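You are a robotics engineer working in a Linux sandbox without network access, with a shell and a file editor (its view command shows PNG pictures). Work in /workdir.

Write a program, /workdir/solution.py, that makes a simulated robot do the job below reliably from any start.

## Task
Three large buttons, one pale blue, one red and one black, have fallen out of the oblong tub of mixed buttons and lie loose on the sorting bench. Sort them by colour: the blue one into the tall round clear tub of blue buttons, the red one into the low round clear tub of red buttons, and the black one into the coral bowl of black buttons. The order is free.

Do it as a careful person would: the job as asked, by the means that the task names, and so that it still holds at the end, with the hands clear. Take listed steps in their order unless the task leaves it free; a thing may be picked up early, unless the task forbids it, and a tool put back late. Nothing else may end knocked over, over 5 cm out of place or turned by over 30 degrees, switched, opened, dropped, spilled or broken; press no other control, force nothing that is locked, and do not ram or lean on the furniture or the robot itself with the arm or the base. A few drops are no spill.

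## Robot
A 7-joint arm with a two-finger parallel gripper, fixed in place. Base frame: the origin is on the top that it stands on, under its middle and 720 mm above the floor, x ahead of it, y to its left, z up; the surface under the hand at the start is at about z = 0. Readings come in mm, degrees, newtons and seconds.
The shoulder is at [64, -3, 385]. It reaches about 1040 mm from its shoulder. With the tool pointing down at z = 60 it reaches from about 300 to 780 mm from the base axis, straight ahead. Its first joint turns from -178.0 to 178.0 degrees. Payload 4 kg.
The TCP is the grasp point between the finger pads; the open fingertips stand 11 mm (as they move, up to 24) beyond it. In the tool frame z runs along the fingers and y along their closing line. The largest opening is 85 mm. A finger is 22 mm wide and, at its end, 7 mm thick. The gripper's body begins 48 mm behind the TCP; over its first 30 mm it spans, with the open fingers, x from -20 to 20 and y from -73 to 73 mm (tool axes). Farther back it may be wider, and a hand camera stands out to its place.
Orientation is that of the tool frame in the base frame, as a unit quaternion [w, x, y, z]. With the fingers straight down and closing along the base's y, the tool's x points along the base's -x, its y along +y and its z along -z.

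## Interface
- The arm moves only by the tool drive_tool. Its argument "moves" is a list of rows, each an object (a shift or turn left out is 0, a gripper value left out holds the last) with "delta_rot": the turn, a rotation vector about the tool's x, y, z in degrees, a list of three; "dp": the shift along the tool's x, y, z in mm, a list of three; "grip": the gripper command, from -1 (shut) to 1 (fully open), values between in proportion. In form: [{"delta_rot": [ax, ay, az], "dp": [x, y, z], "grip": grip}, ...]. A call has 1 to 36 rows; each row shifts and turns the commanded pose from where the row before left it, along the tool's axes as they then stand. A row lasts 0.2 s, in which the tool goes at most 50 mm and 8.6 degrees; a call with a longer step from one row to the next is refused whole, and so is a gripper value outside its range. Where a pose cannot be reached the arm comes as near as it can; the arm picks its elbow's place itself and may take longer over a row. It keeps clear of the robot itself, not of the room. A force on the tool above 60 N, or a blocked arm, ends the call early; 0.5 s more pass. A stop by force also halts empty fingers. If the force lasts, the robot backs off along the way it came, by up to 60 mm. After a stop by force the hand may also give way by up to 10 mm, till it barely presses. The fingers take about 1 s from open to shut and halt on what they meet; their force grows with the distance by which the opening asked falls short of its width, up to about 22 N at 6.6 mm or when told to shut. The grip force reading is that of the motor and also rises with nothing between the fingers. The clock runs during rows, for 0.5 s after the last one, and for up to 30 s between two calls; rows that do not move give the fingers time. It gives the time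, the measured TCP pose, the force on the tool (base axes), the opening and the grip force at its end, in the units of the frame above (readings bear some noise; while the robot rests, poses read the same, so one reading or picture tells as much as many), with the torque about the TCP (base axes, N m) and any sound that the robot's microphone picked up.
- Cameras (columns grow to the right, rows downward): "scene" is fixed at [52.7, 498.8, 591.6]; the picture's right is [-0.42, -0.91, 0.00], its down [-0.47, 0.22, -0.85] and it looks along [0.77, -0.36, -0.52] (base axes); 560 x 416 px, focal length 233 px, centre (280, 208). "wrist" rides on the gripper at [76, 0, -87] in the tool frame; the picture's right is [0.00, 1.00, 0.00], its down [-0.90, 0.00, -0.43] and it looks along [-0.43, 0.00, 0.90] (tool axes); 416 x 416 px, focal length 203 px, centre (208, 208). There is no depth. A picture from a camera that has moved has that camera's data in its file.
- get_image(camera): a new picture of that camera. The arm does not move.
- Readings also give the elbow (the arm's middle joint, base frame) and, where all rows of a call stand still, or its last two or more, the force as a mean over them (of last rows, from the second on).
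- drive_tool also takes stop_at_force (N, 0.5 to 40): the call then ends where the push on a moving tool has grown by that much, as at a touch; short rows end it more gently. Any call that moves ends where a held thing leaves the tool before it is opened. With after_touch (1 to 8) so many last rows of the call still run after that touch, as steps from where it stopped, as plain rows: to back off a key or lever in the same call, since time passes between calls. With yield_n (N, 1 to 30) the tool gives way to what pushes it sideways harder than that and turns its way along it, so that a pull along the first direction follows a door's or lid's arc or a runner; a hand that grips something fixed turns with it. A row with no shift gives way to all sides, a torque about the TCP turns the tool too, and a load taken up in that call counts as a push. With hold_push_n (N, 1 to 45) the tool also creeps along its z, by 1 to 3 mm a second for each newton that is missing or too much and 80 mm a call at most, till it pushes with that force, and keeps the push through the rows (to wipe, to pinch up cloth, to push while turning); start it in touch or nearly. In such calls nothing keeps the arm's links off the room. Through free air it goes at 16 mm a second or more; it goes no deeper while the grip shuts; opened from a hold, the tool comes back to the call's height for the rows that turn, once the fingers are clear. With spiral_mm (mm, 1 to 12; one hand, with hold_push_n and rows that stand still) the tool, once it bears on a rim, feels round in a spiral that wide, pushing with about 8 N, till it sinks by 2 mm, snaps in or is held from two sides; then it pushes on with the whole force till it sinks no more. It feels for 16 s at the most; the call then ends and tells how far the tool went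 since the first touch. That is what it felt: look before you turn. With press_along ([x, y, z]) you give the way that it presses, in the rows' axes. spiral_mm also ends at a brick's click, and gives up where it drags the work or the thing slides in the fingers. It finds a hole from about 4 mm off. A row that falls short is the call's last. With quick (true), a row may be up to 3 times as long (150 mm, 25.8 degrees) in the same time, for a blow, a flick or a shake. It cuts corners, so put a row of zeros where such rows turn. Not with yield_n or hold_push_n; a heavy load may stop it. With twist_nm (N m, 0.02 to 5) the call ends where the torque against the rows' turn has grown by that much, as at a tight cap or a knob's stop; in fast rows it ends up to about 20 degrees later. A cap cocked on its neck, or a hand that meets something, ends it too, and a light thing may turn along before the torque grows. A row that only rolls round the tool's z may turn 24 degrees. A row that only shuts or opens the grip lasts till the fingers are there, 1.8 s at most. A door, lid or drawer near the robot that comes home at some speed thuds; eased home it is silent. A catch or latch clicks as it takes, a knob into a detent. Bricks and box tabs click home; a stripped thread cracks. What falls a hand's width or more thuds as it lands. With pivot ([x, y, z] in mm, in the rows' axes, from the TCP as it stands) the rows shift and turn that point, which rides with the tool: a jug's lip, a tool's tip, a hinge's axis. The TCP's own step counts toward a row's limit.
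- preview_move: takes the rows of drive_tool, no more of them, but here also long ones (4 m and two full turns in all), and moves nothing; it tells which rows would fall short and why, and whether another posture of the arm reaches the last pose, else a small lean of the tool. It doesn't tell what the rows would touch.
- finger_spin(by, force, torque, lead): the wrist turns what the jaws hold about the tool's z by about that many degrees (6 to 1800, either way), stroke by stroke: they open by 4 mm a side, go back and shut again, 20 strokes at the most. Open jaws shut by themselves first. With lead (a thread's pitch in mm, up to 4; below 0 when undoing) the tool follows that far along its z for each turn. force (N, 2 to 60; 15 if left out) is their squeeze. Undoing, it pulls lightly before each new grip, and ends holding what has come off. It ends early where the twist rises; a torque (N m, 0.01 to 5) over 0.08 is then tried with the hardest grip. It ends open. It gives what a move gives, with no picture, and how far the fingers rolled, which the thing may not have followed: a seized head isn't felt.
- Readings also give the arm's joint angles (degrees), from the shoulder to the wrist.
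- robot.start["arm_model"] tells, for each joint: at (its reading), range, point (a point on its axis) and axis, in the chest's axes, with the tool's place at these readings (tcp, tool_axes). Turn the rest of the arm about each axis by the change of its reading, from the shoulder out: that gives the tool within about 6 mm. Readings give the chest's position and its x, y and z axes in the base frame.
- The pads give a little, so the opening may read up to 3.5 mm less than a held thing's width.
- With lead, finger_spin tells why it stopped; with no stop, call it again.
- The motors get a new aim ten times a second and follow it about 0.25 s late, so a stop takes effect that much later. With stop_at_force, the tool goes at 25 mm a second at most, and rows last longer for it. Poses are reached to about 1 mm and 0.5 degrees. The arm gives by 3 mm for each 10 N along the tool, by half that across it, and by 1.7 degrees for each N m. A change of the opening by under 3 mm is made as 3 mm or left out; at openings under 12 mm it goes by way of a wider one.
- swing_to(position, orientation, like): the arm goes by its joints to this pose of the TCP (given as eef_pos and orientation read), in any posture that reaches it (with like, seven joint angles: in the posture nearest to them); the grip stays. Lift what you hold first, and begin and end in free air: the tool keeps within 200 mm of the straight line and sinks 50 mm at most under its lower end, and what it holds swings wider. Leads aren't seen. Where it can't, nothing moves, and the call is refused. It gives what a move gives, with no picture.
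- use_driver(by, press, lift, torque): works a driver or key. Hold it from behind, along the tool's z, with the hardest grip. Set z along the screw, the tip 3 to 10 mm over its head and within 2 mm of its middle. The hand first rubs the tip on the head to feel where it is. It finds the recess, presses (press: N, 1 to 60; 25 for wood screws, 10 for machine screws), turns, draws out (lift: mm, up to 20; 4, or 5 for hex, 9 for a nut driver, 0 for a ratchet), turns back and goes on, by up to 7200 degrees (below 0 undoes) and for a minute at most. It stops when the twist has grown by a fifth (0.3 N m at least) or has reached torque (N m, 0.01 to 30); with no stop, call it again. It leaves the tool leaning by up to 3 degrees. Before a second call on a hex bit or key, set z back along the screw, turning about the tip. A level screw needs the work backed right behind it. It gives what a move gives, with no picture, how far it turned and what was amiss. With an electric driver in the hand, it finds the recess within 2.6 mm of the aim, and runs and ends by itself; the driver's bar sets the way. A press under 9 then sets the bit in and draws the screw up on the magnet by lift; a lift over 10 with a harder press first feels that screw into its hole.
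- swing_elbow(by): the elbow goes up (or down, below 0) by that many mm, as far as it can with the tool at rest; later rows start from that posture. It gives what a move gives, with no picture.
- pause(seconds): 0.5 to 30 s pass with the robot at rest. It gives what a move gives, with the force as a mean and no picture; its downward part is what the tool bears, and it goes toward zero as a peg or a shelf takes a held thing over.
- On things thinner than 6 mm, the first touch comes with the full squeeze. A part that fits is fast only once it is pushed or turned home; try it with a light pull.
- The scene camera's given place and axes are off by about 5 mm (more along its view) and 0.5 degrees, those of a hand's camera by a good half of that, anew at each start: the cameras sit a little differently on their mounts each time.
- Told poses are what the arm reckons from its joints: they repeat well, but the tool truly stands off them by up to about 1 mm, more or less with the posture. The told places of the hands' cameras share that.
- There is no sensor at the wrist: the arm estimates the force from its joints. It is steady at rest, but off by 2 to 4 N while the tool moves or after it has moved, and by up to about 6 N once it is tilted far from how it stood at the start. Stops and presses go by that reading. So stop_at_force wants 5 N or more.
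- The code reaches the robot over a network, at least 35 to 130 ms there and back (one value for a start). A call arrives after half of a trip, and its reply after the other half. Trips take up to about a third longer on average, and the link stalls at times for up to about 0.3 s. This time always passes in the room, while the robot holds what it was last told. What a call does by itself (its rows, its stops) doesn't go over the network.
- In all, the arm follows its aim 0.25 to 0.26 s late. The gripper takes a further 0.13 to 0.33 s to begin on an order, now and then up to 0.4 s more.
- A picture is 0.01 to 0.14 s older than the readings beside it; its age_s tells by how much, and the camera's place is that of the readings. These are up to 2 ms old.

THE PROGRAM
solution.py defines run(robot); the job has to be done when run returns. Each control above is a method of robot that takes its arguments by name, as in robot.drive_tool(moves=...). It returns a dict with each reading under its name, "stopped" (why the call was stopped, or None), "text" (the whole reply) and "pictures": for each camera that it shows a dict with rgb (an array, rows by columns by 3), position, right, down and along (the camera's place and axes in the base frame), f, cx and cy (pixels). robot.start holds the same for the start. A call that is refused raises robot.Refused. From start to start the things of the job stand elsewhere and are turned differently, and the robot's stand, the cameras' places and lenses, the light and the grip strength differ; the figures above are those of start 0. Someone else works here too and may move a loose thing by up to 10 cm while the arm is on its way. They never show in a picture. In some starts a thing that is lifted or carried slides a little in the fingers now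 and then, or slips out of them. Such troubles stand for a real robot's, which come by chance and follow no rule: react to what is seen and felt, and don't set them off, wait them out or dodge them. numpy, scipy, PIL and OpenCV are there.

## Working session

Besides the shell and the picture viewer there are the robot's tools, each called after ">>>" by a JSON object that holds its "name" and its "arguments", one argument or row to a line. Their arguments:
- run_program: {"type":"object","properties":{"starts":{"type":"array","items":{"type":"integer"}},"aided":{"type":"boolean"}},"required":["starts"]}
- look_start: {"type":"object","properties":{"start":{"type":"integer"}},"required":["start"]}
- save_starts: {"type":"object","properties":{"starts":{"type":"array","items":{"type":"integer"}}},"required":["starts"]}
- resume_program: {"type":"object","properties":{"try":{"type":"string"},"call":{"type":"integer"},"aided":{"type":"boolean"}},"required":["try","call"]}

Start 0 reads:
time_s: 0.0
eef_pos: [298.1, 335.6, 421.1]
orientation: [0.0, 0.0, 1.0, 0.0]
wrist_force: [0.0, 0.0, 0.0]
moment: [0.0, 0.0, 0.0]
opening: 85.2
gripper_force: 0.1
joint angles: [52.6, 14.2, -2.4, 87.1, 0.6, 78.6, 124.9]
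elbow: [126.9, 78.9, 793.0]
chest position: [0.1, 0.0, 384.9]
chest axes: [[1.0, 0.0, 0.0], [0.0, 1.0, 0.0], [0.0, 0.0, 1.0]]
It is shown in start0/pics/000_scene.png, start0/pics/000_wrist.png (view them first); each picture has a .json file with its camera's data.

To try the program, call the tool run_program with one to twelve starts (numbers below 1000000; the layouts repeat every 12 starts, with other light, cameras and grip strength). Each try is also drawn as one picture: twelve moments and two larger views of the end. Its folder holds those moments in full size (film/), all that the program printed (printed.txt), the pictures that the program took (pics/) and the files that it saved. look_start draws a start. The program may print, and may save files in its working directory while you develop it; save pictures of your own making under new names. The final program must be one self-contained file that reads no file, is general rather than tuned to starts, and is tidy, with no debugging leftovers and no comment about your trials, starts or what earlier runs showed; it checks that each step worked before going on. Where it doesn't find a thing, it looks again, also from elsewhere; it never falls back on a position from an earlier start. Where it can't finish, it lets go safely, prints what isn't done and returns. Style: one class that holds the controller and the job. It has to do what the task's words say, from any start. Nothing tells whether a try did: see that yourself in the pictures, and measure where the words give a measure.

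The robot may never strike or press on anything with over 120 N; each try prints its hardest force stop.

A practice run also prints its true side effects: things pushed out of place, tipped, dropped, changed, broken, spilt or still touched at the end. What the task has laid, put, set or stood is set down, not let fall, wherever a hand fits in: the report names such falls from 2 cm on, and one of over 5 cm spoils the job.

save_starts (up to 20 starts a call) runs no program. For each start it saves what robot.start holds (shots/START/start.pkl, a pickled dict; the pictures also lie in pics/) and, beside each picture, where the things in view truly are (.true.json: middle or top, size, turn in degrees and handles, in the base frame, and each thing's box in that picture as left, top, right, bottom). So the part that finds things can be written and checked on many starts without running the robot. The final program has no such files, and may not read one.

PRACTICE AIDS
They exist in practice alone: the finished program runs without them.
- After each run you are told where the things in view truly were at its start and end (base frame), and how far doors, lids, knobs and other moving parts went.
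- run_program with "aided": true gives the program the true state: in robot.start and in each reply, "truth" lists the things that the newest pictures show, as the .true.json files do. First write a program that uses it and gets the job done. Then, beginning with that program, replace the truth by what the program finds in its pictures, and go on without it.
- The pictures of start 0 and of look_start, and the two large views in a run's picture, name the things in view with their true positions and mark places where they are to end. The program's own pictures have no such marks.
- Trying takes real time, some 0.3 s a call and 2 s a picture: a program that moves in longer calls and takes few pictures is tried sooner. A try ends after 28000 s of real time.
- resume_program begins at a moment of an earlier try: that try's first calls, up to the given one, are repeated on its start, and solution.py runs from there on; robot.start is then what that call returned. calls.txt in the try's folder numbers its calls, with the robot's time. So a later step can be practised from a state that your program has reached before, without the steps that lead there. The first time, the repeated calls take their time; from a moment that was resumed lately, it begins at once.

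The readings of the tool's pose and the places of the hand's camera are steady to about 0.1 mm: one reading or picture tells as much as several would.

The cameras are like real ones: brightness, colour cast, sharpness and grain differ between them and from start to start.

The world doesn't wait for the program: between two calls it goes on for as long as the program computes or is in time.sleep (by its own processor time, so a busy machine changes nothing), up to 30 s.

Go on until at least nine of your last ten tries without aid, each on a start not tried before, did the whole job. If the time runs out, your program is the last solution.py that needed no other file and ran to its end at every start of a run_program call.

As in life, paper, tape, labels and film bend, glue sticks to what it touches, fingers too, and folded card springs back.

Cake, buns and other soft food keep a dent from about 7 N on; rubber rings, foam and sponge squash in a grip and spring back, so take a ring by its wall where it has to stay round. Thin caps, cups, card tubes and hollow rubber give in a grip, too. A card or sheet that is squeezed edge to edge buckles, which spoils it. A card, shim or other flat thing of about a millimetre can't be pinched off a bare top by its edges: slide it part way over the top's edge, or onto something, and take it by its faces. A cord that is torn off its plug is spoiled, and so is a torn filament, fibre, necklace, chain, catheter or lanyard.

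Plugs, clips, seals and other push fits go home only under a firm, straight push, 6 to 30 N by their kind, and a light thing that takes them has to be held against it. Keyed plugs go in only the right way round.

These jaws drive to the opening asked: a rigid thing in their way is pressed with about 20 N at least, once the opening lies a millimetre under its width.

```bash
cd /workdir; ls -laR . | head -50; cat start0/pics/*.json; nproc; python3 -c "import cv2, scipy, numpy; print(cv2.__version__, scipy.__version__, numpy.__version__)"
```

```text
.:
total 16
drwxr-xr-x  4 agent agent 4096 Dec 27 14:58 .
drwxr-xr-x 22 root  root  4096 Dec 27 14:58 ..
drwxr-xr-x  2 agent agent 4096 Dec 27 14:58 pics
drwxr-xr-x  3 agent agent 4096 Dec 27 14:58 start0

./pics:
total 8
drwxr-xr-x 2 agent agent 4096 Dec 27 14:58 .
drwxr-xr-x 4 agent agent 4096 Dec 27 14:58 ..

./start0:
total 12
drwxr-xr-x 3 agent agent 4096 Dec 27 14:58 .
drwxr-xr-x 4 agent agent 4096 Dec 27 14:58 ..
drwxr-xr-x 2 agent agent 4096 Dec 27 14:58 pics

./start0/pics:
total 672
drwxr-xr-x 2 agent agent   4096 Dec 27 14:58 .
drwxr-xr-x 3 agent agent   4096 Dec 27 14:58 ..
-rw-r--r-- 1 agent agent    194 Jan  1  1970 000_scene.json
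-rw-r--r-- 1 agent agent 361908 Jan  1  1970 000_scene.png
-rw-r--r-- 1 agent agent    190 Jan  1  1970 000_wrist.json
-rw-r--r-- 1 agent agent 306382 Jan  1  1970 000_wrist.png
{"position": [52.7, 498.8, 591.6], "right": [-0.4201, -0.9075, 0.0], "down": [-0.4749, 0.2199, -0.8521], "along": [0.7733, -0.358, -0.5233], "f": 233.4, "cx": 280.0, "cy": 208.0, "age_s": 0.066}{"position": [221.3, 335.6, 508.2], "right": [0.001, 1.0, 0.0005], "down": [0.9026, -0.0011, 0.4304], "along": [0.4304, 0.0001, -0.9026], "f": 203.1, "cx": 208.0, "cy": 208.0, "age_s": 0.07}2
4.12.0 1.16.1 2.3.5
```

View /workdir/start0/pics/000_scene.png

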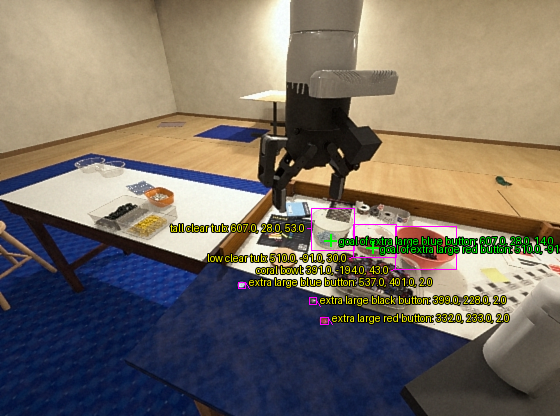

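View /workdir/start0/pics/000_wrist.png

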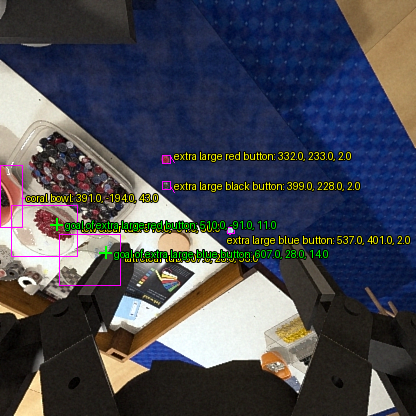

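>>> {"name": "save_starts", "arguments": {
  "starts": [0,1,2,3,4,5,6,7,8,9,10,11,12,13,14,15,16,17,18,19]
}}

```text
shots/0: start.pkl, pics/000_scene.true.json, pics/000_wrist.true.json
shots/1: start.pkl, pics/000_scene.true.json, pics/000_wrist.true.json
shots/2: start.pkl, pics/000_scene.true.json, pics/000_wrist.true.json
shots/3: start.pkl, pics/000_scene.true.json, pics/000_wrist.true.json
shots/4: start.pkl, pics/000_scene.true.json, pics/000_wrist.true.json
shots/5: start.pkl, pics/000_scene.true.json, pics/000_wrist.true.json
shots/6: start.pkl, pics/000_scene.true.json, pics/000_wrist.true.json
shots/7: start.pkl, pics/000_scene.true.json, pics/000_wrist.true.json
shots/8: start.pkl, pics/000_scene.true.json, pics/000_wrist.true.json
shots/9: start.pkl, pics/000_scene.true.json, pics/000_wrist.true.json
shots/10: start.pkl, pics/000_scene.true.json, pics/000_wrist.true.json
shots/11: start.pkl, pics/000_scene.true.json, pics/000_wrist.true.json
shots/12: start.pkl, pics/000_scene.true.json, pics/000_wrist.true.json
shots/13: start.pkl, pics/000_scene.true.json, pics/000_wrist.true.json
shots/14: start.pkl, pics/000_scene.true.json, pics/000_wrist.true.json
shots/15: start.pkl, pics/000_scene.true.json, pics/000_wrist.true.json
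shots/16: start.pkl, pics/000_scene.true.json, pics/000_wrist.true.json
shots/17: start.pkl, pics/000_scene.true.json, pics/000_wrist.true.json
shots/18: start.pkl, pics/000_scene.true.json, pics/000_wrist.true.json
shots/19: start.pkl, pics/000_scene.true.json, pics/000_wrist.true.json
```

```bash
cd /workdir; ls -R shots | head -40; cat shots/0/pics/*.true.json; python3 -c "
import pickle
d=pickle.load(open('shots/0/start.pkl','rb'))
for k,v in d.items():
    if k!='pictures': print(k,v)
for k,v in d['pictures'].items():
    print(k,{a:b for a,b in v.items() if a!='rgb'})
"
```

```text
shots:
0
1
10
11
12
13
14
15
16
17
18
19
2
3
4
5
6
7
8
9

shots/0:
pics
start.pkl

shots/0/pics:
000_scene.json
000_scene.png
000_scene.true.json
000_wrist.json
000_wrist.png
000_wrist.true.json

shots/1:
pics
start.pkl

shots/1/pics:
000_scene.json
{"time_s": 0.0, "things": [{"name": "extra large blue button", "centre": [537.0, 401.0, 2.0], "size": [20.0, 20.0, 4.0], "yaw": -155.0, "tilt": 0, "foot_top_z": [0.0, 4.0], "box": [238, 282, 245, 288]}, {"name": "tall clear tub", "centre": [607.0, 28.0, 53.0], "size": [152.0, 152.0, 98.0], "yaw": -135.0, "tilt": 0, "foot_top_z": [4.0, 102.0], "box": [311, 208, 354, 250]}, {"name": "extra large red button", "centre": [332.0, 233.0, 2.0], "size": [20.0, 20.0, 4.0], "yaw": -135.0, "tilt": 0, "foot_top_z": [0.0, 4.0], "box": [320, 317, 328, 324]}, {"name": "low clear tub", "centre": [510.0, -91.0, 30.0], "size": [151.0, 151.0, 53.0], "yaw": -135.0, "tilt": 0, "foot_top_z": [4.0, 57.0], "box": [353, 224, 396, 257]}, {"name": "extra large black button", "centre": [399.0, 228.0, 2.0], "size": [20.0, 20.0, 4.0], "yaw": -37.0, "tilt": 0, "foot_top_z": [0.0, 4.0], "box": [309, 297, 316, 304]}, {"name": "coral bowl", "centre": [391.0, -194.0, 43.0], "size":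 [181.0, 178.0, 79.0], "yaw": -135.0, "tilt": 0, "foot_top_z": [4.0, 83.0], "box": [395, 226, 456, 269]}]}{"time_s": 0.0, "things": [{"name": "extra large blue button", "centre": [537.0, 401.0, 2.0], "size": [20.0, 20.0, 4.0], "yaw": -155.0, "tilt": 0, "foot_top_z": [0.0, 4.0], "box": [227, 227, 234, 233]}, {"name": "tall clear tub", "centre": [607.0, 28.0, 53.0], "size": [152.0, 152.0, 98.0], "yaw": -135.0, "tilt": 0, "foot_top_z": [4.0, 102.0], "box": [59, 234, 120, 285]}, {"name": "extra large red button", "centre": [332.0, 233.0, 2.0], "size": [20.0, 20.0, 4.0], "yaw": -135.0, "tilt": 0, "foot_top_z": [0.0, 4.0], "box": [162, 155, 170, 163]}, {"name": "low clear tub", "centre": [510.0, -91.0, 30.0], "size": [151.0, 151.0, 53.0], "yaw": -135.0, "tilt": 0, "foot_top_z": [4.0, 57.0], "box": [11, 205, 77, 256]}, {"name": "extra large black button", "centre": [399.0, 228.0, 2.0], "size": [20.0, 20.0, 4.0], "yaw": -37.0, "tilt": 0, "foot_top_z": [0.0, 4.0], "box": [162, 181, 170, 189]}, {"name": "coral bowl", "centre": [391.0, -194.0, 43.0], "size": [181.0, 178.0, 79.0], "yaw": -135.0, "tilt": 0, "foot_top_z": [4.0, 83.0], "box": [0, 165, 22, 227]}]}stopped None
text time_s: 0.0
eef_pos: [298.1, 335.6, 421.1]
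orientation: [0.0, 0.0, 1.0, 0.0]
wrist_force: [0.0, 0.0, 0.0]
moment: [0.0, 0.0, 0.0]
opening: 85.2
gripper_force: 0.1
joint angles: [52.6, 14.2, -2.4, 87.1, 0.6, 78.6, 124.9]
elbow: [126.9, 78.9, 793.0]
chest position: [0.1, 0.0, 384.9]
chest axes: [[1.0, 0.0, 0.0], [0.0, 1.0, 0.0], [0.0, 0.0, 1.0]]
time_s 0.0
eef_pos [298.1, 335.6, 421.1]
orientation [0.0, 0.0, 1.0, 0.0]
wrist_force [0.0, 0.0, 0.0]
moment [0.0, 0.0, 0.0]
opening 85.2
gripper_force 0.1
joint angles [52.6, 14.2, -2.4, 87.1, 0.6, 78.6, 124.9]
elbow [126.9, 78.9, 793.0]
chest position [0.1, 0.0, 384.9]
chest axes [[1.0, 0.0, 0.0], [0.0, 1.0, 0.0], [0.0, 0.0, 1.0]]
arm_model {'at': [52.59, 14.24, -2.43, 87.13, 0.62, 78.6, 124.91], 'range': [[-175.0, 175.0], [-126.0, 126.0], [-175.0, 175.0], [2.0, 145.0], [-175.0, 175.0], [-117.0, 117.0], [-175.0, 175.0]], 'point': [[60.0, 0.0, -128.3], [64.3, -3.3, 0.0], [100.8, 34.0, 203.9], [127.0, 78.7, 407.9], [238.8, 249.9, 366.9], [298.1, 335.2, 346.1], [298.1, 335.3, 178.6]], 'axis': [[0.0, 0.0, 1.0], [-0.7943, 0.6076, 0.0], [-0.1495, -0.1954, -0.9693], [-0.8186, 0.5743, 0.0104], [-0.5614, -0.8037, 0.1971], [-0.8198, 0.5726, -0.0001], [-0.0004, -0.0004, 1.0]], 'slides': [False, False, False, False, False, False, False], 'tcp': [298.1, 335.4, 36.5], 'tool_axes': [[-1.0, 0.0004, -0.0004], [0.0004, 1.0, 0.0004], [0.0004, 0.0004, -1.0]]}
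scene {'position': array([ 52.7, 498.8, 591.6]), 'right': array([-0.4201, -0.9075,  0.    ]), 'down': array([-0.4749,  0.2199, -0.8521]), 'along': array([ 0.7733, -0.358 , -0.5233]), 'f': 233.4, 'cx': 280.0, 'cy': 208.0, 'age_s': 0.066}
wrist {'position': array([221.3, 335.6, 508.2]), 'right': array([1.e-03, 1.e+00, 5.e-04]), 'down': array([ 0.9026, -0.0011,  0.4304]), 'along': array([ 4.304e-01,  1.000e-04, -9.026e-01]), 'f': 203.1, 'cx': 208.0, 'cy': 208.0, 'age_s': 0.07}
```

```bash
cd /workdir; mkdir -p dev; cat > dev/montage.py <<'E'
import pickle, json, numpy as np, cv2
for g in range(0,20,4):
    rows=[]
    for s in range(g,g+4):
        d=pickle.load(open(f'shots/{s}/start.pkl','rb'))
        a=np.hstack([d['pictures']['scene']['rgb'],d['pictures']['wrist']['rgb']]).copy()
        cv2.putText(a,str(s),(5,20),0,0.7,(255,255,0),2)
        rows.append(a)
    im=np.vstack([np.hstack(rows[:2]),np.hstack(rows[2:])])
    cv2.imwrite(f'dev/m{g}.png',im[:,:,::-1])
for s in range(20):
    d=pickle.load(open(f'shots/{s}/start.pkl','rb'))
    T={}
    for c in ('scene','wrist'):
        for t in json.load(open(f'shots/{s}/pics/000_{c}.true.json'))['things']: T[t['name']]=t
    print(s,d['eef_pos'],d['orientation'],d['joint angles'],d['pictures']['scene']['position'],d['pictures']['scene']['f'],d['pictures']['wrist']['f'])
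    for k in sorted(T): print('   ',k,T[k]['centre'],T[k]['size'],T[k]['yaw'],T[k]['foot_top_z'])
E
python3 dev/montage.py
```

```text
0 [298.1, 335.6, 421.1] [0.0, 0.0, 1.0, 0.0] [52.6, 14.2, -2.4, 87.1, 0.6, 78.6, 124.9] [ 52.7 498.8 591.6] 233.4 203.1
    coral bowl [391.0, -194.0, 43.0] [181.0, 178.0, 79.0] -135.0 [4.0, 83.0]
    extra large black button [399.0, 228.0, 2.0] [20.0, 20.0, 4.0] -37.0 [0.0, 4.0]
    extra large blue button [537.0, 401.0, 2.0] [20.0, 20.0, 4.0] -155.0 [0.0, 4.0]
    extra large red button [332.0, 233.0, 2.0] [20.0, 20.0, 4.0] -135.0 [0.0, 4.0]
    low clear tub [510.0, -91.0, 30.0] [151.0, 151.0, 53.0] -135.0 [4.0, 57.0]
    tall clear tub [607.0, 28.0, 53.0] [152.0, 152.0, 98.0] -135.0 [4.0, 102.0]
1 [410.4, 159.6, 382.4] [0.001, 0.0, 1.0, 0.0] [-12.7, 18.1, -48.9, 96.2, 14.3, 72.1, 140.8] [ 51.4 497.3 591.6] 260.2 203.1
    coral bowl [462.0, -194.0, 43.0] [181.0, 178.0, 79.0] -135.0 [4.0, 83.0]
    extra large black button [496.0, 233.0, 2.0] [20.0, 20.0, 4.0] 180.0 [0.0, 4.0]
    extra large blue button [564.0, 348.0, 2.0] [20.0, 20.0, 4.0] -38.0 [0.0, 4.0]
    extra large red button [431.0, 224.0, 2.0] [20.0, 20.0, 4.0] 173.0 [0.0, 4.0]
    low clear tub [581.0, -90.0, 30.0] [151.0, 151.0, 53.0] -135.0 [4.0, 57.0]
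    oblong clear tub [453.0, 30.0, 34.0] [261.0, 187.0, 61.0] -137.0 [4.0, 65.0]
    peach lid [650.0, 238.0, 12.0] [93.0, 93.0, 16.0] -135.0 [4.0, 20.0]
    tall clear tub [677.0, 28.0, 53.0] [152.0, 152.0, 98.0] -135.0 [4.0, 102.0]
2 [436.9, -19.0, 388.0] [0.001, 0.0, 1.0, 0.0] [120.2, -43.2, 80.5, 99.4, 42.5, 89.5, 136.4] [ 52.2 647.8 593.9] 285.1 203.1
    coral bowl [462.0, -194.0, 43.0] [181.0, 178.0, 79.0] -135.0 [4.0, 83.0]Traceback (most recent call last):
  File "/workdir/dev/montage.py", line 17, in <module>
    for k in sorted(T): print('   ',k,T[k]['centre'],T[k]['size'],T[k]['yaw'],T[k]['foot_top_z'])
                                                     ~~~~^^^^^^^^
KeyError: 'size'
```

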